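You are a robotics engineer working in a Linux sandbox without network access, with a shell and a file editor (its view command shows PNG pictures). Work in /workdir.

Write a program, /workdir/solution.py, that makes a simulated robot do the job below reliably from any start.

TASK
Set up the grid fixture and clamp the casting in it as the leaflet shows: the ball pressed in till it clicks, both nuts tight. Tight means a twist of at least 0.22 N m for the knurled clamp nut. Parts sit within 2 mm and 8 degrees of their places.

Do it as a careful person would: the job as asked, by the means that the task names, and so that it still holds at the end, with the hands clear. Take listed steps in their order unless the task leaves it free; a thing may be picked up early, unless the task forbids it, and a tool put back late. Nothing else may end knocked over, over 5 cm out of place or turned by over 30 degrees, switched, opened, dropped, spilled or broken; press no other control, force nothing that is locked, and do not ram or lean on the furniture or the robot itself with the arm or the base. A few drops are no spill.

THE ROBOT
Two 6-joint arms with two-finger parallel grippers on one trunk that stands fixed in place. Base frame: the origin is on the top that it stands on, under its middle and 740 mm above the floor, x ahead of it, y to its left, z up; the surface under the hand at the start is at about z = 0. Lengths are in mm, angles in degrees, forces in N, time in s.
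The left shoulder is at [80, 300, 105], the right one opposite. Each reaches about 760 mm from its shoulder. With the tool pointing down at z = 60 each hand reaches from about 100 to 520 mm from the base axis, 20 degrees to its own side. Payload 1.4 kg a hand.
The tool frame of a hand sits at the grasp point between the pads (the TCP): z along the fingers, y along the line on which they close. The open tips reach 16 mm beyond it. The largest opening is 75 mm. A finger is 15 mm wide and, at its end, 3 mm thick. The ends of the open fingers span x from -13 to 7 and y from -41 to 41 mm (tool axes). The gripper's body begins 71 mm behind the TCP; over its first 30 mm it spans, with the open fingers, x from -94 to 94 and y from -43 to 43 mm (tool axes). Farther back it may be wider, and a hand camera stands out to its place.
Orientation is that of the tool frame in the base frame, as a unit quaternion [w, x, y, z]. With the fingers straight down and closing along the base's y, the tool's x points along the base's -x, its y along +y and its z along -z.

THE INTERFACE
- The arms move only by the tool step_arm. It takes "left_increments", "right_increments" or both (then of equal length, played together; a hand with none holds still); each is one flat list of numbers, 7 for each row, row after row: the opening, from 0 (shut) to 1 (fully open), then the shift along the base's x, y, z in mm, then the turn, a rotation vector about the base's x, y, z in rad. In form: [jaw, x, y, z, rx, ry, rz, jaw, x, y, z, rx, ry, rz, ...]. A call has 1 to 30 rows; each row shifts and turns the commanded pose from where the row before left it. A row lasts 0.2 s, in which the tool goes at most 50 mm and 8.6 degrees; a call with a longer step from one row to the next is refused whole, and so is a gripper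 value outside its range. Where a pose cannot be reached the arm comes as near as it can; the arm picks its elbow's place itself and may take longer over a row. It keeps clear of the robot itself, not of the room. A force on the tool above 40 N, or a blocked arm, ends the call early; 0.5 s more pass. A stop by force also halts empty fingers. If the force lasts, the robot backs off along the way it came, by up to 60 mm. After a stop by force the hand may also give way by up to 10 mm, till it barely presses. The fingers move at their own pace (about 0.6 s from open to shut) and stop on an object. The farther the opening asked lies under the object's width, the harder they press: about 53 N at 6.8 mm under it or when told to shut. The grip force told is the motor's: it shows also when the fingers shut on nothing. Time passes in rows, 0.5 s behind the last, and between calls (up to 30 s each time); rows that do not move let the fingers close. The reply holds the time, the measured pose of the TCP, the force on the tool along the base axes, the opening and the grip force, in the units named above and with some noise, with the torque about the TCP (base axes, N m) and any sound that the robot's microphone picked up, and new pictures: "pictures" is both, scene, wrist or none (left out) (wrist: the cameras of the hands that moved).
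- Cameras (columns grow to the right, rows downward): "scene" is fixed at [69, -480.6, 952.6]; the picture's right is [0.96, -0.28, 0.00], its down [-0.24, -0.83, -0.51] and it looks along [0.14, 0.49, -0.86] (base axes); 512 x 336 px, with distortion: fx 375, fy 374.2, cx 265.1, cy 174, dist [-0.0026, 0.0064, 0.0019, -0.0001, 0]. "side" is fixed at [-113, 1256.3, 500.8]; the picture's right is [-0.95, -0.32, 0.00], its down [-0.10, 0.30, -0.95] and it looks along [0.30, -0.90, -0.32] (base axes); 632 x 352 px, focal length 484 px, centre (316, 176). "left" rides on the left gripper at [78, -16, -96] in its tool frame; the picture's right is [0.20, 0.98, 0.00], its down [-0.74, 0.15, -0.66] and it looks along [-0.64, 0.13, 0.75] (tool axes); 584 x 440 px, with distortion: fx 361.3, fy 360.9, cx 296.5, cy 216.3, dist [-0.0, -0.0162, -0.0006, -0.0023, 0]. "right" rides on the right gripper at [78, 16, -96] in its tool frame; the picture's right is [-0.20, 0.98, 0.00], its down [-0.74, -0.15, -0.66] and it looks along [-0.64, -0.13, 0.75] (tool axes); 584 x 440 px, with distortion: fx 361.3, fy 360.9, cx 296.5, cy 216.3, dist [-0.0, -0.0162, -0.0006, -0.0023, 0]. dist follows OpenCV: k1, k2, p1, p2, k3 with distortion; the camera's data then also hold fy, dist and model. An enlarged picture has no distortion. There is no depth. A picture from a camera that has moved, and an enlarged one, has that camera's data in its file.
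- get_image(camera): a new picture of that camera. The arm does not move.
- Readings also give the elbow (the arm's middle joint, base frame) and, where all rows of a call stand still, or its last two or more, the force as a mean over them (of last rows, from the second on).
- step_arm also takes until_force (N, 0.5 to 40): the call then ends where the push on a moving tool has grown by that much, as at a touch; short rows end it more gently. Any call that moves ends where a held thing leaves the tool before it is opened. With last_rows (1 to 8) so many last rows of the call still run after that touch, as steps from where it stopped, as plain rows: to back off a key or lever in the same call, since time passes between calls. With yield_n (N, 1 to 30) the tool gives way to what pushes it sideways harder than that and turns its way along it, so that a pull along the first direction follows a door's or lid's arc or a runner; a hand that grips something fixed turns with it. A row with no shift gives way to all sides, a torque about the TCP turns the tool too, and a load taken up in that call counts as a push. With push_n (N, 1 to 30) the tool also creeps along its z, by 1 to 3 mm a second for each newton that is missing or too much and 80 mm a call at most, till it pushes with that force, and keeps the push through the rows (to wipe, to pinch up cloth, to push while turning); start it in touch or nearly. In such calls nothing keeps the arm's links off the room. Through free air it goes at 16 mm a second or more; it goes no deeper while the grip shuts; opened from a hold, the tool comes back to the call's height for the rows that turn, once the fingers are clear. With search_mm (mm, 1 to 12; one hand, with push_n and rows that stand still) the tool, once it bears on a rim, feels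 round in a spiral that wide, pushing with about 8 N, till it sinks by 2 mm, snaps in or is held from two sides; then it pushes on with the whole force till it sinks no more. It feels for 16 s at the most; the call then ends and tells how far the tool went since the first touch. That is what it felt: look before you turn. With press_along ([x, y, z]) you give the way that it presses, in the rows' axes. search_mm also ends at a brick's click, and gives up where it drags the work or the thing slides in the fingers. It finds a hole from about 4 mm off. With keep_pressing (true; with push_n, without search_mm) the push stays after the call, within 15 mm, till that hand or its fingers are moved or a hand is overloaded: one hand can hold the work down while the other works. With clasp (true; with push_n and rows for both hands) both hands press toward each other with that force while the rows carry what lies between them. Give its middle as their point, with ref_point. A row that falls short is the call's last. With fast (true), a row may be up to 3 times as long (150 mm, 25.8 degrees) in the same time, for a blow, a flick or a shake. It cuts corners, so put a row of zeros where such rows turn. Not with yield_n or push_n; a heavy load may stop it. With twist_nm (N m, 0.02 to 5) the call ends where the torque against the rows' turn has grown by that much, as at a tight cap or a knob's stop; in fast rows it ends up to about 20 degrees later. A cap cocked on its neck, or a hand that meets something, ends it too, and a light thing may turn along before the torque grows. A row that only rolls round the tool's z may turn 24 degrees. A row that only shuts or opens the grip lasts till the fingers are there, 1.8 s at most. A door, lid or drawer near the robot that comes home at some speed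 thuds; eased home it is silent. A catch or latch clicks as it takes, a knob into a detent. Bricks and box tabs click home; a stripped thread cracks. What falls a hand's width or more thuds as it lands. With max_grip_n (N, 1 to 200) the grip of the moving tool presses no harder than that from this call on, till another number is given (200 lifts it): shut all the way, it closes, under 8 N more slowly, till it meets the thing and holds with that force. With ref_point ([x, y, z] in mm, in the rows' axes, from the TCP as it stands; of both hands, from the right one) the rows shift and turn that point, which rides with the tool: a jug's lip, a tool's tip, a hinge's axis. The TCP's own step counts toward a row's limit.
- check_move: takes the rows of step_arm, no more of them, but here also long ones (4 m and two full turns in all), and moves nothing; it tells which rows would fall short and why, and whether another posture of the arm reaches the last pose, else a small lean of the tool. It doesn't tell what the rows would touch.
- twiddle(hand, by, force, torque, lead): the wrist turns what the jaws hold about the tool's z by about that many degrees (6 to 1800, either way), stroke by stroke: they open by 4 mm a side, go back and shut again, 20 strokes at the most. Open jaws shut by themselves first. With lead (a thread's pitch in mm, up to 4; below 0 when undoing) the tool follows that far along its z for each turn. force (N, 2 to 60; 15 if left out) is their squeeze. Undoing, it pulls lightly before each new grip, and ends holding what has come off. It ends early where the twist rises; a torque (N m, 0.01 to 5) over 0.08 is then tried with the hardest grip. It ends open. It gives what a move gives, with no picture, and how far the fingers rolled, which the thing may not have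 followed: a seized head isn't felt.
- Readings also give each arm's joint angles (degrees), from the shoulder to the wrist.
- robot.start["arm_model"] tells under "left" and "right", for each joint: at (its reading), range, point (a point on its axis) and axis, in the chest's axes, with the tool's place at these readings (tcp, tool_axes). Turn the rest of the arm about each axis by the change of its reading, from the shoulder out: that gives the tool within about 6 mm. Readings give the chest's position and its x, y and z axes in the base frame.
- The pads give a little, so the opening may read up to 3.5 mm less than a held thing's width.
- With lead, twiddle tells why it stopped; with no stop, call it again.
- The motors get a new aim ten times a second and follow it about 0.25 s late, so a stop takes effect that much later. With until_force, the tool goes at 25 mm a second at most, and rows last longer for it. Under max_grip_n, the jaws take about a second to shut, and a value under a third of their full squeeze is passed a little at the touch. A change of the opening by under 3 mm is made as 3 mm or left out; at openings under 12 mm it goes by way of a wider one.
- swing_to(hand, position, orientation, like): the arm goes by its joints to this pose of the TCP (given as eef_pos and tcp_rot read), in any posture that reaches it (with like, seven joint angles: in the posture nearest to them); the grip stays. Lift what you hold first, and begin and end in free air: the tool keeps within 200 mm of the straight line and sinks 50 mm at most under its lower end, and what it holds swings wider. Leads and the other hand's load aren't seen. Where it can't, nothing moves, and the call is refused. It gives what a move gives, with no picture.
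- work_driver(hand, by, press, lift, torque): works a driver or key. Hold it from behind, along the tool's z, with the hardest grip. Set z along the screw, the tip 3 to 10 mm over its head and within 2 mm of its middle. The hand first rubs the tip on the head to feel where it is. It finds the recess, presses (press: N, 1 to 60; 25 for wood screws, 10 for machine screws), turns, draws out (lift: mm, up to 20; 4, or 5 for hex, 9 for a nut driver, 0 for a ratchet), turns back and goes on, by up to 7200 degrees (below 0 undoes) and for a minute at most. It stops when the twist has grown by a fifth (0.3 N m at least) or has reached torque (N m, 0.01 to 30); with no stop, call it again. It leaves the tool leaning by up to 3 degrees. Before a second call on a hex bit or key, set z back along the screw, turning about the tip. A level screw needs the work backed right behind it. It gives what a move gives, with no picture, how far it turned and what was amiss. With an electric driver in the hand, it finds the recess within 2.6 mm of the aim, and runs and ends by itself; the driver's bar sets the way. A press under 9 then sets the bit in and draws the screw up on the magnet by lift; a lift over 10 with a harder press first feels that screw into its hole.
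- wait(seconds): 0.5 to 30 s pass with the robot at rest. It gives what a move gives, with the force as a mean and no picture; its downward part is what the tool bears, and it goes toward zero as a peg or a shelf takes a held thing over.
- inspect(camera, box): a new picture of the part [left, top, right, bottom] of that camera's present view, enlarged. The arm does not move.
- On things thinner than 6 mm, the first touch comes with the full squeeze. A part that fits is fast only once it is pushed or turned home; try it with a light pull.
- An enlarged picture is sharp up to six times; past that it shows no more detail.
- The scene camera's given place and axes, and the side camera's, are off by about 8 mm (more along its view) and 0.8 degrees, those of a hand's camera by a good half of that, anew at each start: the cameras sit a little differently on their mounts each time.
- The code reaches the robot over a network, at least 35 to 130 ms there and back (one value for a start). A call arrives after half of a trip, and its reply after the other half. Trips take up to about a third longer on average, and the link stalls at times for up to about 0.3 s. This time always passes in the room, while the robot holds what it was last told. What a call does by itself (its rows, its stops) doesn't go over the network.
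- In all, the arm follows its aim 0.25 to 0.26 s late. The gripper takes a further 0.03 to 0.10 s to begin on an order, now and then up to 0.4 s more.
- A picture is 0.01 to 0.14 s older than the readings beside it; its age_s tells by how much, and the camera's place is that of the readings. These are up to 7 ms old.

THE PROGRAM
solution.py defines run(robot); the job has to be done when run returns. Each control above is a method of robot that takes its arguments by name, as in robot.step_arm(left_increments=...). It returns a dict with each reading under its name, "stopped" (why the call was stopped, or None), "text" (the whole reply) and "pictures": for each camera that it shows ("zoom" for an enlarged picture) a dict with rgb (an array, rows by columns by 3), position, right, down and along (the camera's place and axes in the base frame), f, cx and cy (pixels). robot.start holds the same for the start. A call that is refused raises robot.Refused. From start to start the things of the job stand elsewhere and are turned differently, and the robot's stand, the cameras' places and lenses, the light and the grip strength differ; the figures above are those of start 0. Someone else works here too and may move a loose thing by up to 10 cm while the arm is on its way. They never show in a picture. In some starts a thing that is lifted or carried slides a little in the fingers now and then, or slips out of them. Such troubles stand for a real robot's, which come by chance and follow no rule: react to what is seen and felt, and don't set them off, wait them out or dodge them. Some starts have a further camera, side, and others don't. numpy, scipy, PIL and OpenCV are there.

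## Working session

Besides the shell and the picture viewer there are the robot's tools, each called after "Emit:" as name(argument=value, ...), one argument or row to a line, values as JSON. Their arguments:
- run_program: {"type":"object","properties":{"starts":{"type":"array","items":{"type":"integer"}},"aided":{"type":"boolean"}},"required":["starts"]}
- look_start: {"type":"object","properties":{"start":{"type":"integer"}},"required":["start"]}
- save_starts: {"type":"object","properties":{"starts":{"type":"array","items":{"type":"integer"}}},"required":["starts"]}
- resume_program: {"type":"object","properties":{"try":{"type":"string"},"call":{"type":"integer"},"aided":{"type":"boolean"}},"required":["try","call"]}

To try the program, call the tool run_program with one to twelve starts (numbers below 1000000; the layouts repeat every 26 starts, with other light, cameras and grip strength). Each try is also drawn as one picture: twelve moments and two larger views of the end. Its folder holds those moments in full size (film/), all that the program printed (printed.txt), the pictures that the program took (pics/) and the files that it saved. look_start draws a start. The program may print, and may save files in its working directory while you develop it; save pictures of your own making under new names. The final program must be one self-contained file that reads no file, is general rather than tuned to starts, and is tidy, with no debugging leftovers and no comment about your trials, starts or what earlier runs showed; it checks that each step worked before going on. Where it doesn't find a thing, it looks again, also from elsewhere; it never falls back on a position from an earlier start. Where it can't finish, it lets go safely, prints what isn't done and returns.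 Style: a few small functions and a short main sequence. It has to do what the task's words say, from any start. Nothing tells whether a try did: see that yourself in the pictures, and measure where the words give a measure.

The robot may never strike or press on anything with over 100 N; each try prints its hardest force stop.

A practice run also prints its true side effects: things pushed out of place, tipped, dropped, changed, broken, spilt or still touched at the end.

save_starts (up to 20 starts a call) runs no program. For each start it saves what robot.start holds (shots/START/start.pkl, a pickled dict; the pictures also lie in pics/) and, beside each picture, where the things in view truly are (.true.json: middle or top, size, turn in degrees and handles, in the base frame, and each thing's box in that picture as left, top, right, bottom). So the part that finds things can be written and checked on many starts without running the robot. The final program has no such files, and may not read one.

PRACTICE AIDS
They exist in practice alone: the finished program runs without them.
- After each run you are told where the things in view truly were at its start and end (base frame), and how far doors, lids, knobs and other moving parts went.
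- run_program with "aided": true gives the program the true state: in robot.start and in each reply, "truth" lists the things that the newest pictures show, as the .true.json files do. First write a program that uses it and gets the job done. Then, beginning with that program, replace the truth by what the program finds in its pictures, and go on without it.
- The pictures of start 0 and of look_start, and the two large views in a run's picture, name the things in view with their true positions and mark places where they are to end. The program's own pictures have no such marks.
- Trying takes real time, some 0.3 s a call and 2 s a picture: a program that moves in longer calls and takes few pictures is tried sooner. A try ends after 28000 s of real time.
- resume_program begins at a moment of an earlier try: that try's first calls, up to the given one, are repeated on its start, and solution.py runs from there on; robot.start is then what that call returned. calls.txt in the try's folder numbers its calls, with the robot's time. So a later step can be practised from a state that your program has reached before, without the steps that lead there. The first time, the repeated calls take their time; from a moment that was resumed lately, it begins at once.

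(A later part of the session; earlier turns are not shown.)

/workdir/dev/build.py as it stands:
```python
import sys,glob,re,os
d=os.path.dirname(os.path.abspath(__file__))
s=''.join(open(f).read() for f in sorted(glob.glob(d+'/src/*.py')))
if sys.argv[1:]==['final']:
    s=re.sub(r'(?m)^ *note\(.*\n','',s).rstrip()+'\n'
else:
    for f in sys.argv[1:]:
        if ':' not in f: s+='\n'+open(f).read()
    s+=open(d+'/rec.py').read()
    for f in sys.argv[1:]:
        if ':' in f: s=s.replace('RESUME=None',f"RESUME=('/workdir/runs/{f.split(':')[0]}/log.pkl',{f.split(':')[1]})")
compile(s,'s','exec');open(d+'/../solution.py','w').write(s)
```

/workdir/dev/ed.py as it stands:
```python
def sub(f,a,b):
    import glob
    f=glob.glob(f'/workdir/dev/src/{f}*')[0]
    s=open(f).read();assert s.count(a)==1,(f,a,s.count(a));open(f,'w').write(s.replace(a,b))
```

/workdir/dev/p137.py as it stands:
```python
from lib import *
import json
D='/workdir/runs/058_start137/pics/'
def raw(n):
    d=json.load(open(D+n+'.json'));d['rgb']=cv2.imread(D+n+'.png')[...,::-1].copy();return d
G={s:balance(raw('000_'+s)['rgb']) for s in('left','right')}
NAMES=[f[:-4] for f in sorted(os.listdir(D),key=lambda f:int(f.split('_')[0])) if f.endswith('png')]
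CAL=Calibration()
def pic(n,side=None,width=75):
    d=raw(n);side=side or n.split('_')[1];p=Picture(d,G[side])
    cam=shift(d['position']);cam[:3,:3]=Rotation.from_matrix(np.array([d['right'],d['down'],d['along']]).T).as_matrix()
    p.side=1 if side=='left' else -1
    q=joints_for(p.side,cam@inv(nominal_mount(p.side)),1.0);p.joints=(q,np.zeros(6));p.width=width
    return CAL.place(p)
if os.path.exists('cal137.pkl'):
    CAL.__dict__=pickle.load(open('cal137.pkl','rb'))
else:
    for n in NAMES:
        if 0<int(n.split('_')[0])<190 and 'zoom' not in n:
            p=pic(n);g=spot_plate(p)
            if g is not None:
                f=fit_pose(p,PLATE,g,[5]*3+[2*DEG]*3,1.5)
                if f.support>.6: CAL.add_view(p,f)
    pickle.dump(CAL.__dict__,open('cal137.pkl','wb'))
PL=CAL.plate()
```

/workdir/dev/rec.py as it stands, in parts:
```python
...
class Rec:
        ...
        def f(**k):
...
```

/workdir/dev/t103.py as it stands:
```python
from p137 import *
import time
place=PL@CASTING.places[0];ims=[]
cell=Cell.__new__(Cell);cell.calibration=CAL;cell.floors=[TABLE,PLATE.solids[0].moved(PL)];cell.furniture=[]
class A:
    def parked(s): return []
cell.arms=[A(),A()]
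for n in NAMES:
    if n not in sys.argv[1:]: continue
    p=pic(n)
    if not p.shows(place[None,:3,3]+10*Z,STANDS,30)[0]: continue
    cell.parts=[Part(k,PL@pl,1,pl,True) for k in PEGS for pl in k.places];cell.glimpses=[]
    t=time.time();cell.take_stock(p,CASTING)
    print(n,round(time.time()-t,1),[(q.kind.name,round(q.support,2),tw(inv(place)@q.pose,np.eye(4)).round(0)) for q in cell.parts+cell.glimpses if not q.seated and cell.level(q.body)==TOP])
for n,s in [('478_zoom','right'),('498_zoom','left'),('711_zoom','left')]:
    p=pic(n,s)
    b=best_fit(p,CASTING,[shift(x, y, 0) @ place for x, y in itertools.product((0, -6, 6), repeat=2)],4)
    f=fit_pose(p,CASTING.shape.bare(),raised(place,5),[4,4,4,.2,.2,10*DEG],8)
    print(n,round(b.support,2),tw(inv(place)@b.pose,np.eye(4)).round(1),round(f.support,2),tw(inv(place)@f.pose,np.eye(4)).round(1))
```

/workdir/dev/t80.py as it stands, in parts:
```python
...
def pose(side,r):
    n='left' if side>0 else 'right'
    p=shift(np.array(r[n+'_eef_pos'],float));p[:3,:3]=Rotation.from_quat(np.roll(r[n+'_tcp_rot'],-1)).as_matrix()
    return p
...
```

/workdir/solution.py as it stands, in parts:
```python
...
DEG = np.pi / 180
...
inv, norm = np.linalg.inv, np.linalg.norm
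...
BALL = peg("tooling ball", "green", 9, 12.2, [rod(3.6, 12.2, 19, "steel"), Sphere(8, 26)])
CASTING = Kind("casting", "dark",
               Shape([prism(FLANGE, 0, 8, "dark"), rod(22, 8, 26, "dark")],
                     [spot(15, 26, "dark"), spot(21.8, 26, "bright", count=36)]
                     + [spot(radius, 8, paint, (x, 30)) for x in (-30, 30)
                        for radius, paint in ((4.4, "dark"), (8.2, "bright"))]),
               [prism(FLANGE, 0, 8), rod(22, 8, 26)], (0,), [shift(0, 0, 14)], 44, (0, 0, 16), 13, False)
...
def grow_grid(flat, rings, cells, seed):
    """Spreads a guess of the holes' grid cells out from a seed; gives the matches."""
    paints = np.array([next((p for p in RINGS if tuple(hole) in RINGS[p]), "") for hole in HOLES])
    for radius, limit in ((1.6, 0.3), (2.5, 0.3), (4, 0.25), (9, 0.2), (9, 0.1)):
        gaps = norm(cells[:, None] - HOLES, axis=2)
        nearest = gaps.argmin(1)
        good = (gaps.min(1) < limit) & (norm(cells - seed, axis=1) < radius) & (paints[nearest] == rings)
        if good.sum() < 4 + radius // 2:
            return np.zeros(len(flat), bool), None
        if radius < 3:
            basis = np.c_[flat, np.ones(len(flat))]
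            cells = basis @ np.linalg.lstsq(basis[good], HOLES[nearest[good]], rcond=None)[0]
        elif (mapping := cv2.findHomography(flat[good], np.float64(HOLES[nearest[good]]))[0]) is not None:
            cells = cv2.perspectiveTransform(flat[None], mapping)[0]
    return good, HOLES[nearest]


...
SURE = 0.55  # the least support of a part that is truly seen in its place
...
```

```bash
cd /workdir/dev && cat > e15e.py <<'E'
from ed import sub
sub('85','''    level = part.pose[2, 2] > np.cos(5 * DEG)
    return part.support > SURE and level and norm(offset[:2]) < 2.5 and offset[2] < (5 if part.kind is BALL else 2.5)
''','''    sure, level = part.support > SURE + 0.1 * (part.kind is CASTING), part.pose[2, 2] > np.cos(5 * DEG)
    return sure and level and norm(offset[:2]) < 2.5 and offset[2] < (5 if part.kind is BALL else 2.5)
''')
sub('70','''        floor = value * ((levels > 0) & seen)
        floor = np.minimum(floor, np.percentile(floor[floor > 0], 90)) if floor.any() else floor  # less the glints
        lightest = cv2.dilate(floor, np.ones((31, 31)))
''','''        tops = value * ((levels > 0) & seen)
        tops = np.minimum(tops, np.percentile(tops[tops > 0], 90)) if tops.any() else tops  # without the glints
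        lightest = cv2.dilate(tops, np.ones((31, 31)))
''')
E
python3 e15e.py && python3 t103.py 476_right 595_right | sed 's/np.float64//g; s/array//g' | cut -c1-160 && python3 build.py final && cp ../solution.py final_v15.py && rm -rf src_v15 && cp -r src src_v15 && diff final_v14.py final_v15.py; awk 'length>120' final_v15.py; grep -nE 'note\(|open\(|pickle|truth|print\(' final_v15.py; python3 -c "
import importlib.util as u;s=u.spec_from_file_location('s','/workdir/solution.py');m=u.module_from_spec(s);import sys;sys.modules['s']=m;s.loader.exec_module(m);print(m.run)"; md5sum ../solution.py
```

```text
476_right 8.6 [('casting', (0.64), ([-2.,  8.,  8., 12.,  0., -3.])), ('casting', (0.13), ([ 32., -12.,  12.,  -4.,  -1.,   6.]))]
595_right 4.7 [('casting', (0.74), ([-2.,  7.,  9., 12., -1., -2.])), ('casting', (0.26), ([ 2.,  7.,  6.,  4.,  4., -1.])), ('strap clamp', (0.13), ([ 41.,   6
478_zoom 0.65 [-2.4  8.6  8.  11.6  0.3 -2.5] 0.64 [-0.2  6.   8.3  6.4 -5.  -0.1]
498_zoom 0.61 [-3.   9.5  8.4 11.2  0.1 -2.6] 0.36 [-2.5  4.9  6.8  3.2  0.4 -1. ]
711_zoom 0.64 [-0.5  8.3  8.1 11.7  0.3 -1.7] 0.38 [ 4.3  6.4  3.8  8.8 -0.9  5.5]
773a774
>         perched = guess[2, 3] > TOP + 3
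777c778
<             slack = [4, 0.1, 0.1, 0.3] if guess[2, 3] > TOP + 3 else [0.7, STILL, STILL, 0.3]
---
>             slack = [4, 0.1, 0.1, 0.3] if perched else [0.7, STILL, STILL, 0.3]
779c780,781
<         fit = fit_pose(picture, kind.shape, guess, [6 + 2 * flat, 6 + 2 * flat, slack[0] + flat, *slack[1:]], reach)
---
>         fit = fit_pose(picture, kind.shape, guess, [6 + 2 * flat, 6 + 2 * flat, slack[0] + flat, *slack[1:]],
>                        12 if perched and kind is CASTING else reach)
1008a1011,1013
> ELSEWHERE = 40 * DEG  # the change of posture that gives a fresh view
> 
> 
1083,1084c1088,1089
<     def look_at(self, point):
<         """A picture of this point by whichever hand sees it well, or None."""
---
>     def look_at(self, point, change=0.0):
>         """A picture of this point by whichever hand sees it well, after at least this change of posture; or None."""
1087c1092
<                   for q, slant in zip(*self.viewpoints(arm, point, distance))]
---
>                   for q, slant in zip(*self.viewpoints(arm, point, distance)) if norm(q - arm.aim) >= change]
1180c1185,1187
<         lightest = cv2.dilate(value * ((levels > 0) & seen), np.ones((31, 31)))
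---
>         tops = value * ((levels > 0) & seen)
>         tops = np.minimum(tops, np.percentile(tops[tops > 0], 90)) if tops.any() else tops  # without the glints
>         lightest = cv2.dilate(tops, np.ones((31, 31)))
1187a1195,1198
>         if lost is CASTING:  # the pegs on which it may be perched break up its outline
>             offsets = itertools.product(range(-30, 31, 15), range(-30, 31, 15), DEG * np.array([-20, 0, 20]))
>             place = self.plate @ CASTING.places[0]
>             yield best_fit(picture, CASTING, [place @ shift(x, y, 7) @ turn(2, angle) for x, y, angle in offsets], 7)
1246c1257
<         pictures = itertools.chain(filter(None, map(self.look_at, [start] * 2)), self.sweep(start))
---
>         pictures = itertools.chain(filter(None, map(self.look_at, [start] * 2, [0, ELSEWHERE])), self.sweep(start))
1472,1473c1483,1484
<     level = part.pose[2, 2] > np.cos(5 * DEG)
<     return part.support > SURE and level and norm(offset[:2]) < 2.5 and offset[2] < (5 if part.kind is BALL else 2.5)
---
>     sure, level = part.support > SURE + 0.1 * (part.kind is CASTING), part.pose[2, 2] > np.cos(5 * DEG)
>     return sure and level and norm(offset[:2]) < 2.5 and offset[2] < (5 if part.kind is BALL else 2.5)
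1478,1479c1489,1490
<     for _ in range(3):
<         if not arm and (picture := cell.look_at(part.body)):
---
>     for change in (0, ELSEWHERE, ELSEWHERE):
>         if not arm and (picture := cell.look_at(part.body, change)):
1747:        print("The fixture is set up and the casting is clamped.")
1749:        print(f"Stopped: {trouble}. Not done:", ", ".join(kind.name for kind in KINDS if not cell.finished(kind)))
<function run at 0x7efdc347e2a0>
08b57c074dc9790c3dc58fbc160a3fcc  ../solution.py
```

Emit:
run_program(
  starts=[142,143,144,145,146,147,148,149,150,151,152,163],
)

```text
start 142: the program ran to its end; ended at 2023 s after 863 calls; force stops 0; side effects: none; picture: runs/060_start142/film.png
truly, at the start (base frame, mm): yellow rest pad middle [428.0, 147.0, 14.0], turned 31.0 degrees; yellow rest pad middle [177.0, -89.0, 14.0], turned 174.0 degrees; yellow rest pad middle [209.0, 49.0, 14.0], turned 28.0 degrees; blue locating pin middle [211.0, -188.0, 21.0], turned -17.0 degrees; blue locating pin middle [468.0, 18.0, 21.0], turned -49.0 degrees; red heel post middle [204.0, -147.0, 22.0], turned 52.0 degrees; red heel post middle [437.0, 247.0, 22.0], turned 9.0 degrees; bearing cover casting middle [420.0, -398.0, 13.0], turned 150.0 degrees; black strap clamp middle [257.0, -445.0, 6.0], turned -169.0 degrees; black strap clamp middle [381.0, -574.0, 6.0], turned 8.0 degrees; green tooling ball middle [330.0, 30.0, 9.0], turned 175.0 degrees; knurled clamp nut middle [112.0, -492.0, 10.0], turned 115.0 degrees; knurled clamp nut middle [278.0, -339.0, 10.0], turned 108.0 degrees; locator block middle [330.0, 160.0, 9.0], turned -90.0 degrees; fixture leaflet middle [636.0, -79.0, 133.0], turned -102.0 degrees
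truly, at the end (base frame, mm): yellow rest pad middle [350.0, -75.0, 22.0], turned -42.0 degrees; yellow rest pad middle [350.0, -195.0, 22.0], turned -167.0 degrees; yellow rest pad middle [320.0, -135.0, 22.0], turned 24.0 degrees; blue locating pin middle [380.0, -165.0, 29.0], turned -111.0 degrees; blue locating pin middle [380.0, -105.0, 29.0], turned -61.0 degrees; red heel post middle [350.0, -15.0, 30.0], turned 79.0 degrees; red heel post middle [350.0, -255.0, 30.0], turned -39.0 degrees; bearing cover casting middle [350.0, -135.0, 49.0], turned -90.0 degrees; black strap clamp middle [351.0, -41.0, 49.0], turned -90.0 degrees; black strap clamp middle [350.0, -229.0, 49.0], turned 90.0 degrees; green tooling ball middle [290.0, -225.0, 32.0], turned -97.0 degrees; knurled clamp nut middle [350.0, -45.0, 65.0], turned -166.0 degrees; knurled clamp nut middle [350.0, -225.0, 65.0], turned 94.0 degrees; planet gear middle [365.0, 802.0, 12.0], turned -90.0 degrees; washer board middle [275.0, 867.0, 8.0], turned -90.0 degrees
The fixture is set up and the casting is clamped.

start 143: the program ran to its end; ended at 1758 s after 776 calls; force stops 0; side effects: none; picture: runs/060_start143/film.png
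truly, at the start (base frame, mm): yellow rest pad middle [212.0, 583.0, 14.0], turned 131.0 degrees; yellow rest pad middle [169.0, 219.0, 14.0], turned -115.0 degrees; yellow rest pad middle [479.0, 468.0, 14.0], turned 125.0 degrees; blue locating pin middle [567.0, 512.0, 21.0], turned 6.0 degrees; blue locating pin middle [236.0, 411.0, 21.0], turned 99.0 degrees; red heel post middle [501.0, 268.0, 22.0], turned 54.0 degrees; red heel post middle [441.0, 225.0, 22.0], turned 70.0 degrees; bearing cover casting middle [152.0, 101.0, 13.0], turned 150.0 degrees; black strap clamp middle [497.0, 151.0, 6.0], turned 49.0 degrees; black strap clamp middle [178.0, -48.0, 6.0], turned 31.0 degrees; green tooling ball middle [467.0, 386.0, 9.0], turned -83.0 degrees; knurled clamp nut middle [290.0, -185.0, 10.0], turned -63.0 degrees; knurled clamp nut middle [430.0, -115.0, 10.0], turned 136.0 degrees; locator block middle [330.0, 460.0, 9.0], turned -90.0 degrees
truly, at the end (base frame, mm): yellow rest pad middle [320.0, 165.0, 22.0], turned 41.0 degrees; yellow rest pad middle [350.0, 225.0, 22.0], turned -177.0 degrees; yellow rest pad middle [350.0, 105.0, 22.0], turned -86.0 degrees; blue locating pin middle [380.0, 135.0, 29.0], turned -65.0 degrees; blue locating pin middle [380.0, 195.0, 29.0], turned 48.0 degrees; red heel post middle [350.0, 45.0, 30.0], turned -37.0 degrees; red heel post middle [350.0, 285.0, 30.0], turned 129.0 degrees; bearing cover casting middle [350.0, 165.0, 49.0], turned -90.0 degrees; black strap clamp middle [349.0, 72.0, 49.0], turned 90.0 degrees; black strap clamp middle [351.0, 258.0, 49.0], turned -90.0 degrees; green tooling ball middle [290.0, 75.0, 32.0], turned -143.0 degrees; knurled clamp nut middle [350.0, 255.0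, 65.0], turned -56.0 degrees; knurled clamp nut middle [350.0, 75.0, 65.0], turned 114.0 degrees; locator block middle [330.0, 460.0, 9.0], turned -90.0 degrees
The fixture is set up and the casting is clamped.

start 144: the program ran to its end; ended at 1936 s after 841 calls; force stops 0; side effects: none; picture: runs/060_start144/film.png
truly, at the start (base frame, mm): yellow rest pad middle [114.0, 178.0, 14.0], turned -3.0 degrees; yellow rest pad middle [228.0, 164.0, 14.0], turned -126.0 degrees; yellow rest pad middle [296.0, -190.0, 14.0], turned 13.0 degrees; blue locating pin middle [105.0, -58.0, 21.0], turned -29.0 degrees; blue locating pin middle [116.0, -9.0, 21.0], turned -77.0 degrees; red heel post middle [293.0, 95.0, 22.0], turned -179.0 degrees; red heel post middle [236.0, -188.0, 22.0], turned -96.0 degrees; bearing cover casting middle [330.0, -314.0, 13.0], turned 0.0 degrees; black strap clamp middle [450.0, -411.0, 6.0], turned 14.0 degrees; black strap clamp middle [379.0, -522.0, 6.0], turned 108.0 degrees; green tooling ball middle [477.0, -21.0, 9.0], turned -46.0 degrees; knurled clamp nut middle [629.0, -523.0, 10.0], turned 131.0 degrees; knurled clamp nut middle [575.0, -391.0, 10.0], turned 105.0 degrees; locator block middle [191.0, 64.0, 9.0], turned -45.0 degrees; fixture leaflet middle [604.0, 74.0, 133.0], turned -48.0 degrees
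truly, at the end (base frame, mm): yellow rest pad middle [456.0, -173.0, 22.0], turned -96.0 degrees; yellow rest pad middle [371.0, -88.0, 22.0], turned -148.0 degrees; yellow rest pad middle [393.0, -152.0, 22.0], turned -1.0 degrees; blue locating pin middle [456.0, -131.0, 29.0], turned 68.0 degrees; blue locating pin middle [414.0, -89.0, 29.0], turned 150.0 degrees; red heel post middle [498.0, -216.0, 30.0], turned -71.0 degrees; red heel post middle [329.0, -46.0, 30.0], turned -9.0 degrees; bearing cover casting middle [413.0, -131.0, 49.0], turned -45.0 degrees; black strap clamp middle [348.0, -65.0, 49.0], turned -45.0 degrees; black strap clamp middle [479.0, -197.0, 49.0], turned 135.0 degrees; green tooling ball middle [435.0, -237.0, 32.0], turned 180.0 degrees; knurled clamp nut middle [477.0, -194.0, 65.0], turned 120.0 degrees; knurled clamp nut middle [350.0, -67.0, 65.0], turned 117.0 degrees
The fixture is set up and the casting is clamped.

start 145: the program ran to its end; ended at 1927 s after 797 calls; force stops 0; side effects: none; picture: runs/060_start145/film.png
truly, at the start (base frame, mm): yellow rest pad middle [464.0, 449.0, 14.0], turned -11.0 degrees; yellow rest pad middle [65.0, 95.0, 14.0], turned 147.0 degrees; yellow rest pad middle [346.0, 193.0, 14.0], turned -175.0 degrees; blue locating pin middle [148.0, 159.0, 21.0], turned -126.0 degrees; blue locating pin middle [188.0, 153.0, 21.0], turned 150.0 degrees; red heel post middle [527.0, 162.0, 22.0], turned -58.0 degrees; red heel post middle [487.0, 210.0, 22.0], turned -140.0 degrees; bearing cover casting middle [508.0, -298.0, 13.0], turned -160.0 degrees; black strap clamp middle [203.0, -108.0, 6.0], turned -49.0 degrees; black strap clamp middle [515.0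, 74.0, 6.0], turned 138.0 degrees; green tooling ball middle [225.0, 62.0, 9.0], turned 11.0 degrees; knurled clamp nut middle [281.0, -227.0, 10.0], turned 34.0 degrees; knurled clamp nut middle [267.0, -291.0, 10.0], turned 49.0 degrees; locator block middle [330.0, 310.0, 9.0], turned -90.0 degrees; fixture leaflet middle [674.0, 16.0, 133.0], turned -88.0 degrees
truly, at the end (base frame, mm): yellow rest pad middle [320.0, 15.0, 22.0], turned -82.0 degrees; yellow rest pad middle [350.0, -45.0, 22.0], turned -24.0 degrees; blue locating pin middle [380.0, -15.0, 29.0], turned -156.0 degrees; blue locating pin middle [380.0, 45.0, 29.0], turned 149.0 degrees; red heel post middle [350.0, -105.0, 30.0], turned -127.0 degrees; red heel post middle [350.0, 135.0, 30.0], turned -50.0 degrees; bearing cover casting middle [350.0, 14.0, 49.0], turned -90.0 degrees; black strap clamp middle [350.0, 109.0, 49.0], turned -89.0 degrees; black strap clamp middle [350.0, -78.0, 49.0], turned 91.0 degrees; green tooling ball middle [290.0, -75.0, 32.0], turned 155.0 degrees; knurled clamp nut middle [350.0, 105.0, 65.0], turned 24.0 degrees; knurled clamp nut middle [350.0, -75.0, 65.0], turned 54.0 degrees; locator block middle [330.0, 310.0, 9.0], turned -90.0 degrees
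The fixture is set up and the casting is clamped.

start 146: the program ran to its end; ended at 1847 s after 808 calls; force stops 0; side effects: none; picture: runs/060_start146/film.png
truly, at the start (base frame, mm): yellow rest pad middle [246.0, -192.0, 14.0], turned -107.0 degrees; yellow rest pad middle [399.0, 40.0, 14.0], turned -18.0 degrees; yellow rest pad middle [398.0, -314.0, 14.0], turned -118.0 degrees; blue locating pin middle [331.0, 89.0, 21.0], turned -88.0 degrees; blue locating pin middle [71.0, -84.0, 21.0], turned 74.0 degrees; red heel post middle [418.0, 86.0, 22.0], turned -118.0 degrees; red heel post middle [262.0, 168.0, 22.0], turned -133.0 degrees; bearing cover casting middle [608.0, -284.0, 13.0], turned -53.0 degrees; black strap clamp middle [397.0, -432.0, 6.0], turned -136.0 degrees; black strap clamp middle [640.0, -480.0, 6.0], turned -57.0 degrees; green tooling ball middle [545.0, -60.0, 9.0], turned 156.0 degrees; knurled clamp nut middle [481.0, -319.0, 10.0], turned -44.0 degrees; knurled clamp nut middle [531.0, -448.0, 10.0], turned -152.0 degrees; locator block middle [191.0, 64.0, 9.0], turned -45.0 degrees; fixture leaflet middle [675.0, 17.0, 133.0], turned -47.0 degrees
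truly, at the end (base frame, mm): yellow rest pad middle [392.0, -152.0, 22.0], turned -121.0 degrees; yellow rest pad middle [371.0, -88.0, 22.0], turned 57.0 degrees; yellow rest pad middle [456.0, -173.0, 22.0], turned -88.0 degrees; blue locating pin middle [414.0, -88.0, 29.0], turned -122.0 degrees; blue locating pin middle [456.0, -131.0, 29.0], turned -49.0 degrees; red heel post middle [329.0, -46.0, 30.0], turned -131.0 degrees; red heel post middle [498.0, -216.0, 30.0], turned 115.0 degrees; bearing cover casting middle [414.0, -131.0, 49.0], turned -45.0 degrees; black strap clamp middle [479.0, -196.0, 49.0], turned 135.0 degrees; black strap clamp middle [348.0, -65.0, 49.0], turned -45.0 degrees; green tooling ball middle [435.0, -237.0, 32.0], turned -106.0 degrees; knurled clamp nut middle [350.0, -67.0, 65.0], turned -13.0 degrees; knurled clamp nut middle [477.0, -194.0, 65.0], turned -162.0 degrees
The fixture is set up and the casting is clamped.

start 147: the program ran to its end; ended at 1772 s after 754 calls; force stops 0; side effects: none; picture: runs/060_start147/film.png
truly, at the start (base frame, mm): yellow rest pad middle [405.0, 152.0, 14.0], turned -11.0 degrees; yellow rest pad middle [157.0, -174.0, 14.0], turned -119.0 degrees; yellow rest pad middle [429.0, -38.0, 14.0], turned -80.0 degrees; blue locating pin middle [213.0, -132.0, 21.0], turned 180.0 degrees; blue locating pin middle [543.0, 15.0, 21.0], turned 9.0 degrees; red heel post middle [504.0, -31.0, 22.0], turned 1.0 degrees; red heel post middle [138.0, -33.0, 22.0], turned 17.0 degrees; bearing cover casting middle [442.0, -525.0, 13.0], turned 106.0 degrees; black strap clamp middle [153.0, -596.0, 6.0], turned -9.0 degrees; black strap clamp middle [431.0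, -665.0, 6.0], turned -28.0 degrees; green tooling ball middle [479.0, 35.0, 9.0], turned -131.0 degrees; knurled clamp nut middle [341.0, -457.0, 10.0], turned 99.0 degrees; knurled clamp nut middle [497.0, -251.0, 10.0], turned 168.0 degrees; locator block middle [330.0, 60.0, 9.0], turned -90.0 degrees; fixture leaflet middle [671.0, -348.0, 133.0], turned -91.0 degrees
truly, at the end (base frame, mm): yellow rest pad middle [350.0, -175.0, 22.0], turned -102.0 degrees; yellow rest pad middle [320.0, -235.0, 22.0], turned -118.0 degrees; yellow rest pad middle [350.0, -295.0, 22.0], turned -40.0 degrees; blue locating pin middle [380.0, -265.0, 29.0], turned 139.0 degrees; red heel post middle [350.0, -355.0, 30.0], turned 142.0 degrees; red heel post middle [350.0, -115.0, 30.0], turned -2.0 degrees; bearing cover casting middle [350.0, -235.0, 49.0], turned -90.0 degrees; black strap clamp middle [349.0, -329.0, 49.0], turned 90.0 degrees; black strap clamp middle [351.0, -141.0, 49.0], turned -90.0 degrees; green tooling ball middle [290.0, -325.0, 32.0], turned -101.0 degrees; knurled clamp nut middle [350.0, -145.0, 65.0], turned 123.0 degrees; knurled clamp nut middle [350.0, -325.0, 65.0], turned 105.0 degrees
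The fixture is set up and the casting is clamped.

start 148: the program ran to its end; ended at 1850 s after 770 calls; force stops 0; side effects: none; picture: runs/060_start148/film.png
truly, at the start (base frame, mm): yellow rest pad middle [136.0, 22.0, 14.0], turned -16.0 degrees; yellow rest pad middle [221.0, 26.0, 14.0], turned 131.0 degrees; yellow rest pad middle [530.0, -28.0, 14.0], turned -118.0 degrees; blue locating pin middle [437.0, 229.0, 21.0], turned -59.0 degrees; blue locating pin middle [203.0, 360.0, 21.0], turned -138.0 degrees; red heel post middle [494.0, 236.0, 22.0], turned 141.0 degrees; red heel post middle [526.0, 147.0, 22.0], turned -162.0 degrees; bearing cover casting middle [462.0, -375.0, 13.0], turned -165.0 degrees; black strap clamp middle [252.0, -498.0, 6.0], turned 155.0 degrees; black strap clamp middle [510.0, -247.0, 6.0], turned -170.0 degrees; green tooling ball middle [140.0, -110.0, 9.0], turned -112.0 degrees; knurled clamp nut middle [161.0, -481.0, 10.0], turned 165.0 degrees; knurled clamp nut middle [186.0, -177.0, 10.0], turned 117.0 degrees; locator block middle [330.0, 160.0, 9.0], turned -90.0 degrees; fixture leaflet middle [670.0, -126.0, 133.0], turned -87.0 degrees
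truly, at the end (base frame, mm): yellow rest pad middle [320.0, -135.0, 22.0], turned -57.0 degrees; yellow rest pad middle [350.0, -75.0, 22.0], turned -59.0 degrees; blue locating pin middle [380.0, -105.0, 29.0], turned -101.0 degrees; blue locating pin middle [380.0, -165.0, 29.0], turned 91.0 degrees; red heel post middle [350.0, -15.0, 30.0], turned 100.0 degrees; red heel post middle [350.0, -255.0, 30.0], turned -163.0 degrees; bearing cover casting middle [350.0, -136.0, 49.0], turned -90.0 degrees; black strap clamp middle [350.0, -42.0, 49.0], turned -90.0 degrees; black strap clamp middle [350.0, -228.0, 49.0], turned 91.0 degrees; green tooling ball middle [290.0, -225.0, 32.0], turned -89.0 degrees; knurled clamp nut middle [350.0, -225.0, 65.0], turned -161.0 degrees; knurled clamp nut middle [350.0, -45.0, 65.0], turned 99.0 degrees
The fixture is set up and the casting is clamped.

start 149: the program ran to its end; ended at 1744 s after 728 calls; force stops 0; side effects: none; picture: runs/060_start149/film.png
truly, at the start (base frame, mm): yellow rest pad middle [473.0, -81.0, 14.0], turned 44.0 degrees; yellow rest pad middle [186.0, -162.0, 14.0], turned 48.0 degrees; yellow rest pad middle [236.0, -19.0, 14.0], turned -150.0 degrees; blue locating pin middle [141.0, -147.0, 21.0], turned -19.0 degrees; blue locating pin middle [96.0, 82.0, 21.0], turned -96.0 degrees; red heel post middle [279.0, -84.0, 22.0], turned -95.0 degrees; red heel post middle [427.0, 66.0, 22.0], turned 32.0 degrees; bearing cover casting middle [455.0, -422.0, 13.0], turned 41.0 degrees; black strap clamp middle [186.0, -341.0, 6.0], turned -104.0 degrees; black strap clamp middle [427.0, -554.0, 6.0], turned 152.0 degrees; green tooling ball middle [153.0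, -227.0, 9.0], turned 161.0 degrees; knurled clamp nut middle [238.0, -620.0, 10.0], turned 95.0 degrees; knurled clamp nut middle [269.0, -680.0, 10.0], turned -20.0 degrees; locator block middle [330.0, 60.0, 9.0], turned -90.0 degrees; fixture leaflet middle [672.0, -199.0, 133.0], turned -87.0 degrees
truly, at the end (base frame, mm): yellow rest pad middle [350.0, -175.0, 22.0], turned -66.0 degrees; yellow rest pad middle [350.0, -295.0, 22.0], turned 78.0 degrees; yellow rest pad middle [320.0, -235.0, 22.0], turned 150.0 degrees; blue locating pin middle [380.0, -265.0, 29.0], turned -49.0 degrees; blue locating pin middle [380.0, -205.0, 29.0], turned -96.0 degrees; red heel post middle [350.0, -115.0, 30.0], turned -125.0 degrees; red heel post middle [350.0, -355.0, 30.0], turned 42.0 degrees; bearing cover casting middle [350.0, -235.0, 49.0], turned -90.0 degrees; black strap clamp middle [350.0, -328.0, 49.0], turned 91.0 degrees; black strap clamp middle [349.0, -142.0, 50.0], turned -90.0 degrees; green tooling ball middle [290.0, -325.0, 32.0], turned -33.0 degrees; knurled clamp nut middle [350.0, -325.0, 65.0], turned 109.0 degrees; knurled clamp nut middle [350.0, -145.0, 66.0], turned -20.0 degrees; washer board middle [275.0, 767.0, 8.0], turned -90.0 degrees
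The fixture is set up and the casting is clamped.

start 150: the program ran to its end; ended at 1950 s after 803 calls; force stops 0; side effects: none; picture: runs/060_start150/film.png
truly, at the start (base frame, mm): yellow rest pad middle [158.0, 21.0, 14.0], turned 54.0 degrees; yellow rest pad middle [469.0, -294.0, 14.0], turned -123.0 degrees; yellow rest pad middle [217.0, 106.0, 14.0], turned 41.0 degrees; blue locating pin middle [285.0, 188.0, 21.0], turned 49.0 degrees; blue locating pin middle [115.0, -204.0, 21.0], turned 101.0 degrees; red heel post middle [245.0, -26.0, 22.0], turned -45.0 degrees; bearing cover casting middle [418.0, -612.0, 13.0], turned -67.0 degrees; black strap clamp middle [177.0, -307.0, 6.0], turned -126.0 degrees; black strap clamp middle [167.0, -467.0, 6.0], turned -102.0 degrees; green tooling ball middle [448.0, -132.0, 9.0], turned -59.0 degrees; knurled clamp nut middle [389.0, -418.0, 10.0], turned -18.0 degrees; knurled clamp nut middle [235.0, -544.0, 10.0], turned -116.0 degrees; fixture leaflet middle [646.0, -301.0, 133.0], turned -99.0 degrees; locator block middle [330.0, 60.0, 9.0], turned -90.0 degrees; planet gear middle [365.0, 702.0, 12.0], turned -90.0 degrees
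truly, at the end (base frame, mm): yellow rest pad middle [320.0, -235.0, 22.0], turned 43.0 degrees; yellow rest pad middle [350.0, -175.0, 22.0], turned 14.0 degrees; yellow rest pad middle [350.0, -295.0, 22.0], turned 58.0 degrees; blue locating pin middle [380.0, -265.0, 29.0], turned -22.0 degrees; blue locating pin middle [380.0, -205.0, 29.0], turned 60.0 degrees; red heel post middle [350.0, -115.0, 30.0], turned -77.0 degrees; red heel post middle [350.0, -355.0, 30.0], turned 89.0 degrees; bearing cover casting middle [351.0, -235.0, 49.0], turned -90.0 degrees; black strap clamp middle [350.0, -142.0, 49.0], turned -89.0 degrees; black strap clamp middle [350.0, -329.0, 49.0], turned 90.0 degrees; green tooling ball middle [290.0, -325.0, 32.0], turned 53.0 degrees; knurled clamp nut middle [350.0, -145.0, 65.0], turned -29.0 degrees; knurled clamp nut middle [350.0, -325.0, 65.0], turned -121.0 degrees; washer board middle [275.0, 767.0, 8.0], turned -90.0 degrees; planet gear middle [365.0, 702.0, 12.0], turned -90.0 degrees; planet gear middle [365.0, 777.0, 12.0], turned -90.0 degrees
The fixture is set up and the casting is clamped.

start 151: the program ran to its end; ended at 1812 s after 768 calls; force stops 0; side effects: none; picture: runs/060_start151/film.png
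truly, at the start (base frame, mm): yellow rest pad middle [229.0, -34.0, 14.0], turned -52.0 degrees; yellow rest pad middle [484.0, -66.0, 14.0], turned 35.0 degrees; yellow rest pad middle [189.0, -129.0, 14.0], turned 137.0 degrees; blue locating pin middle [476.0, -222.0, 21.0], turned -118.0 degrees; blue locating pin middle [471.0, 241.0, 21.0], turned -19.0 degrees; red heel post middle [149.0, 55.0, 22.0], turned 136.0 degrees; red heel post middle [189.0, 208.0, 22.0], turned 30.0 degrees; bearing cover casting middle [469.0, -445.0, 13.0], turned 63.0 degrees; black strap clamp middle [209.0, -261.0, 6.0], turned 80.0 degrees; black strap clamp middle [483.0, -276.0, 6.0], turned 17.0 degrees; green tooling ball middle [366.0, 46.0, 9.0], turned -151.0 degrees; knurled clamp nut middle [357.0, -596.0, 10.0], turned -88.0 degrees; knurled clamp nut middle [105.0, -453.0, 10.0], turned -132.0 degrees; locator block middle [330.0, 160.0, 9.0], turned -90.0 degrees; fixture leaflet middle [671.0, -158.0, 133.0], turned -86.0 degrees
truly, at the end (base frame, mm): yellow rest pad middle [350.0, -195.0, 22.0], turned -82.0 degrees; yellow rest pad middle [350.0, -75.0, 22.0], turned -163.0 degrees; blue locating pin middle [380.0, -165.0, 29.0], turned -108.0 degrees; blue locating pin middle [380.0, -105.0, 29.0], turned -57.0 degrees; red heel post middle [350.0, -15.0, 30.0], turned 117.0 degrees; red heel post middle [350.0, -255.0, 30.0], turned 11.0 degrees; bearing cover casting middle [350.0, -136.0, 49.0], turned -90.0 degrees; black strap clamp middle [350.0, -42.0, 49.0], turned -90.0 degrees; black strap clamp middle [349.0, -229.0, 49.0], turned 90.0 degrees; green tooling ball middle [290.0, -225.0, 32.0], turned -26.0 degrees; knurled clamp nut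 middle [350.0, -45.0, 65.0], turned -40.0 degrees; knurled clamp nut middle [350.0, -225.0, 65.0], turned -39.0 degrees; planet gear middle [365.0, 802.0, 12.0], turned -90.0 degrees; washer board middle [275.0, 867.0, 8.0], turned -90.0 degrees
The fixture is set up and the casting is clamped.

start 152: the program ran to its end; ended at 2258 s after 883 calls; force stops 0; side effects: none; picture: runs/060_start152/film.png
truly, at the start (base frame, mm): yellow rest pad middle [301.0, 86.0, 14.0], turned 170.0 degrees; yellow rest pad middle [276.0, -172.0, 14.0], turned 43.0 degrees; yellow rest pad middle [199.0, -142.0, 14.0], turned 63.0 degrees; blue locating pin middle [375.0, 103.0, 21.0], turned -22.0 degrees; blue locating pin middle [287.0, 229.0, 21.0], turned -14.0 degrees; red heel post middle [536.0, -83.0, 22.0], turned 49.0 degrees; red heel post middle [334.0, -182.0, 22.0], turned 118.0 degrees; bearing cover casting middle [617.0, -237.0, 13.0], turned 172.0 degrees; black strap clamp middle [518.0, -512.0, 6.0], turned 47.0 degrees; black strap clamp middle [458.0, -321.0, 6.0], turned -135.0 degrees; green tooling ball middle [403.0, -249.0, 9.0], turned -130.0 degrees; knurled clamp nut middle [319.0, -237.0, 10.0], turned 69.0 degrees; knurled clamp nut middle [456.0, -452.0, 10.0], turned -86.0 degrees; locator block middle [191.0, 64.0, 9.0], turned -45.0 degrees; fixture leaflet middle [568.0, 113.0, 133.0], turned -42.0 degrees
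truly, at the end (base frame, mm): yellow rest pad middle [371.0, -88.0, 22.0], turned 174.0 degrees; yellow rest pad middle [456.0, -173.0, 22.0], turned -97.0 degrees; yellow rest pad middle [392.0, -152.0, 22.0], turned 38.0 degrees; blue locating pin middle [413.0, -89.0, 29.0], turned -50.0 degrees; blue locating pin middle [456.0, -131.0, 29.0], turned -48.0 degrees; red heel post middle [498.0, -216.0, 30.0], turned -14.0 degrees; red heel post middle [329.0, -46.0, 30.0], turned -19.0 degrees; bearing cover casting middle [414.0, -131.0, 49.0], turned -44.0 degrees; black strap clamp middle [348.0, -65.0, 49.0], turned -44.0 degrees; black strap clamp middle [480.0, -197.0, 49.0], turned 135.0 degrees; green tooling ball middle [435.0, -237.0, 32.0], turned 88.0 degrees; knurled clamp nut middle [477.0, -194.0, 65.0], turned 19.0 degrees; knurled clamp nut middle [350.0, -67.0, 65.0], turned -72.0 degrees
The fixture is set up and the casting is clamped.

start 163: the program ran to its end; ended at 2005 s after 835 calls; force stops 0; side effects: none; picture: runs/060_start163/film.png
truly, at the start (base frame, mm): yellow rest pad middle [469.0, 143.0, 14.0], turned 71.0 degrees; yellow rest pad middle [409.0, 134.0, 14.0], turned 24.0 degrees; yellow rest pad middle [319.0, 118.0, 14.0], turned -35.0 degrees; blue locating pin middle [495.0, -87.0, 21.0], turned 31.0 degrees; blue locating pin middle [141.0, 263.0, 21.0], turned 179.0 degrees; red heel post middle [300.0, 469.0, 22.0], turned -80.0 degrees; red heel post middle [236.0, 208.0, 22.0], turned 109.0 degrees; bearing cover casting middle [413.0, -330.0, 13.0], turned -46.0 degrees; black strap clamp middle [427.0, -213.0, 6.0], turned -164.0 degrees; black strap clamp middle [277.0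, -392.0, 6.0], turned 148.0 degrees; green tooling ball middle [173.0, 71.0, 9.0], turned 159.0 degrees; knurled clamp nut middle [158.0, -285.0, 10.0], turned -110.0 degrees; knurled clamp nut middle [206.0, -130.0, 10.0], turned -50.0 degrees; locator block middle [330.0, 260.0, 9.0], turned -90.0 degrees; fixture leaflet middle [626.0, -63.0, 133.0], turned -88.0 degrees
truly, at the end (base frame, mm): yellow rest pad middle [320.0, -35.0, 22.0], turned 30.0 degrees; yellow rest pad middle [350.0, -95.0, 22.0], turned -66.0 degrees; yellow rest pad middle [350.0, 25.0, 22.0], turned -35.0 degrees; blue locating pin middle [380.0, -5.0, 29.0], turned 72.0 degrees; blue locating pin middle [380.0, -65.0, 29.0], turned 18.0 degrees; red heel post middle [350.0, 85.0, 30.0], turned -60.0 degrees; red heel post middle [350.0, -155.0, 30.0], turned 129.0 degrees; bearing cover casting middle [350.0, -36.0, 49.0], turned -90.0 degrees; black strap clamp middle [350.0, -128.0, 49.0], turned 91.0 degrees; black strap clamp middle [350.0, 58.0, 49.0], turned -90.0 degrees; green tooling ball middle [290.0, -125.0, 32.0], turned 95.0 degrees; knurled clamp nut middle [350.0, 55.0, 65.0], turned 62.0 degrees; knurled clamp nut middle [350.0, -125.0, 65.0], turned -76.0 degrees; locator block middle [330.0, 260.0, 9.0], turned -90.0 degrees
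The fixture is set up and the casting is clamped.
```

```bash
cd /workdir && cat > dev/ev.py <<'E'
import glob,os,sys
for d in sorted(glob.glob('/workdir/runs/060_start*')):
    C=[(int(l.split()[0]),float(l.split()[1]),l.split()[3]) for l in open(d+'/calls.txt')]
    P=[f[:-4] for f in sorted(os.listdir(d+'/pics'),key=lambda f:int(f.split('_')[0])) if f.endswith('png') and not f.startswith('000')]
    K=[i for i,c in enumerate(C) if c[2] in('get_image','inspect')]
    assert len(K)==len(P),(len(K),len(P))
    name=dict(zip(K,P));first=next(i for i in K if C[i][2]=='inspect')
    ph=[i for i in K if i>first and C[i][2]=='get_image' and C[i-1][2]=='step_arm' and C[i-1][1]-C[i-2][1]<1.7]
    groups=[]
    for i in ph:
        if groups and i-groups[-1][-1]<13: groups[-1].append(i)
        else: groups.append([i])
    print(d[-3:],[(round(C[g[0]][1]),len(g),[name[k] for k in K if k<g[0]][-2:],name[g[0]]) for g in groups])
E
python3 dev/ev.py
```

```text
142 [(280, 1, ['175_right', '176_zoom'], '184_left'), (534, 1, ['280_right', '281_zoom'], '296_left')]
143 []
144 [(1643, 1, ['751_right', '752_zoom'], '760_right'), (1740, 1, ['793_right', '794_zoom'], '801_right')]
145 []
146 [(871, 1, ['413_right', '414_zoom'], '418_right'), (1504, 5, ['698_right', '699_zoom'], '707_right'), (1633, 6, ['750_right', '751_zoom'], '757_right'), (1755, 1, ['793_right', '794_zoom'], '811_right'), (1785, 1, ['811_right', '812_zoom'], '831_right'), (1813, 1, ['831_right', '832_zoom'], '848_right')]
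147 []
148 []
149 []
150 []
151 []
152 [(322, 1, ['176_right', '177_zoom'], '189_right'), (1047, 1, ['437_right', '438_zoom'], '446_right'), (1921, 1, ['785_right', '786_zoom'], '792_right'), (1958, 1, ['800_right', '801_zoom'], '807_right'), (1997, 1, ['814_right', '815_zoom'], '821_right'), (2035, 3, ['828_right', '829_zoom'], '836_right'), (2113, 2, ['857_right', '858_zoom'], '864_right'), (2188, 1, ['887_right', '888_zoom'], '902_right'), (2215, 1, ['902_right', '903_zoom'], '917_right')]
163 []
```

View /workdir/runs/060_start149/film.png

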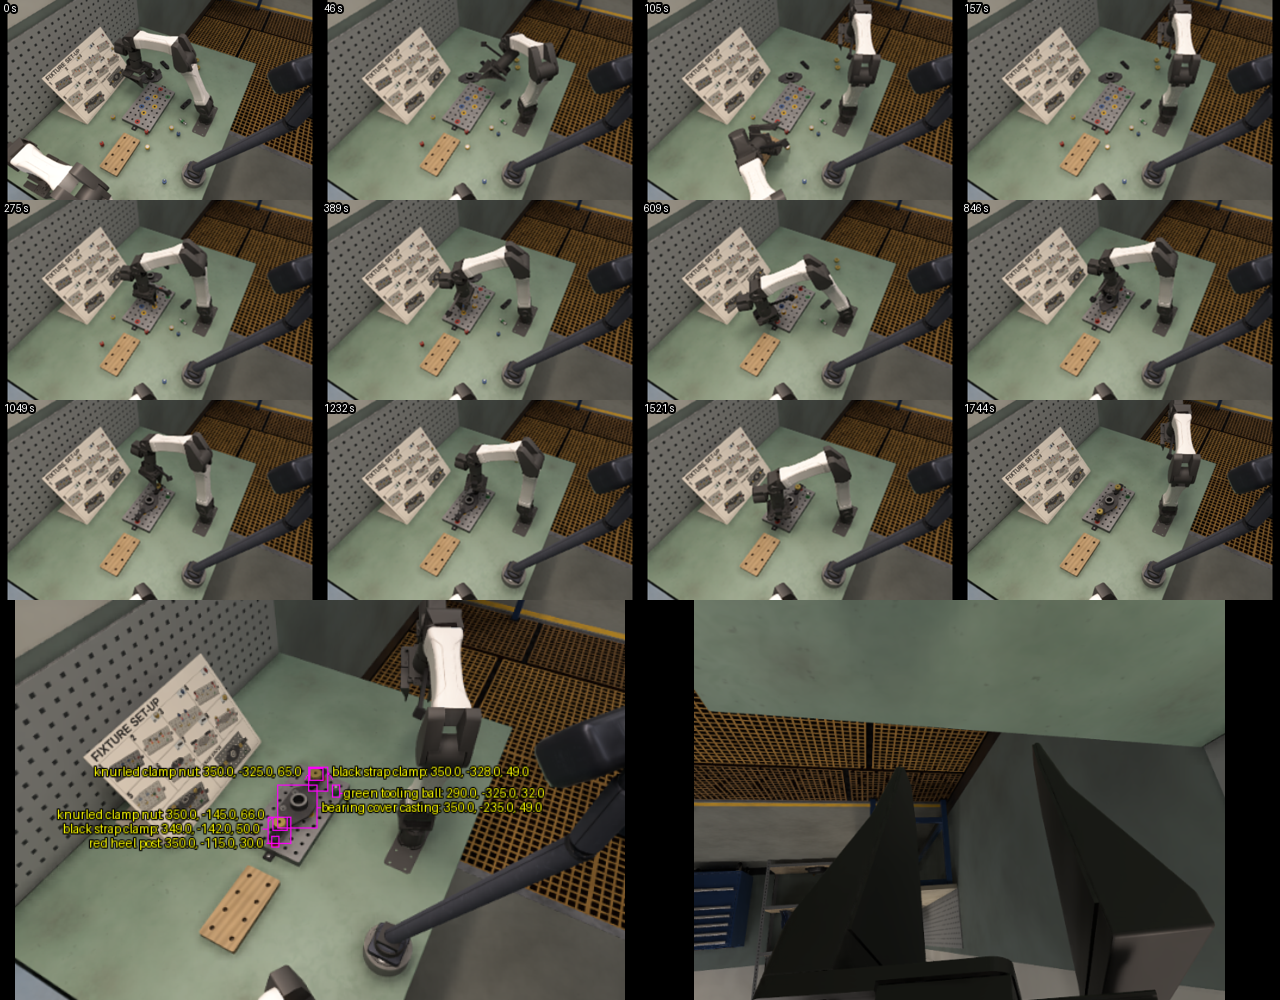

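```bash
cd /workdir && cat > dev/mp2.py <<'E'
import sys,cv2,numpy as np
ims=[]
for a in sys.argv[1:]:
    s,n=a.split('/')
    im=cv2.resize(cv2.imread(f'/workdir/runs/060_start{s}/pics/{n}.png'),(420,316))
    im=np.uint8(255*(im/255.)**0.7);cv2.putText(im,a,(5,22),0,.7,(0,0,255),2);ims.append(im)
while len(ims)%4: ims.append(0*ims[0])
cv2.imwrite('/workdir/pics/m.png',np.vstack([np.hstack(ims[i:i+4]) for i in range(0,len(ims),4)]))
E
python3 dev/mp2.py 142/176_zoom 142/184_left 142/281_zoom 142/296_left 152/177_zoom 152/189_right 152/438_zoom 152/446_right 146/414_zoom 146/418_right 144/752_zoom 144/760_right 146/699_zoom 146/707_right 146/794_zoom 146/811_right 152/786_zoom 152/792_right 152/888_zoom 152/902_right
for s in 142 152; do ls runs/060_start$s/pics | grep png | sort -n | awk -F_ '$1>165 && $1<470' | tr '\n' ' '; echo; done
```

```text
168_right.png 175_right.png 176_zoom.png 184_left.png 192_right.png 193_zoom.png 201_zoom.png 202_right.png 210_right.png 211_zoom.png 219_left.png 220_zoom.png 228_zoom.png 229_left.png 239_left.png 240_zoom.png 251_right.png 252_zoom.png 262_zoom.png 263_right.png 273_right.png 274_zoom.png 280_right.png 281_zoom.png 296_left.png 304_right.png 305_zoom.png 313_zoom.png 314_right.png 323_right.png 324_zoom.png 332_right.png 333_zoom.png 340_zoom.png 351_left.png 352_zoom.png 358_left.png 359_zoom.png 368_zoom.png 369_left.png 378_left.png 379_zoom.png 388_right.png 389_zoom.png 399_zoom.png 400_right.png 409_right.png 410_zoom.png 418_right.png 419_zoom.png 427_zoom.png 428_right.png 434_right.png 435_zoom.png 445_left.png 446_zoom.png 454_zoom.png 467_right.png 468_zoom.png 
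169_right.png 170_zoom.png 176_right.png 177_zoom.png 189_right.png 197_left.png 198_zoom.png 206_zoom.png 207_left.png 216_left.png 217_zoom.png 227_right.png 228_zoom.png 238_left.png 239_zoom.png 246_left.png 247_zoom.png 256_zoom.png 270_right.png 271_zoom.png 280_zoom.png 289_right.png 290_zoom.png 297_zoom.png 298_right.png 307_right.png 308_zoom.png 313_right.png 314_zoom.png 322_zoom.png 323_right.png 332_right.png 333_zoom.png 341_left.png 342_zoom.png 351_zoom.png 352_left.png 361_left.png 362_zoom.png 372_right.png 373_zoom.png 381_zoom.png 382_right.png 391_right.png 392_zoom.png 399_right.png 400_zoom.png 407_zoom.png 415_right.png 416_zoom.png 424_zoom.png 425_right.png 431_right.png 432_zoom.png 437_right.png 438_zoom.png 446_right.png 453_right.png 454_zoom.png 461_right.png 462_zoom.png 
```

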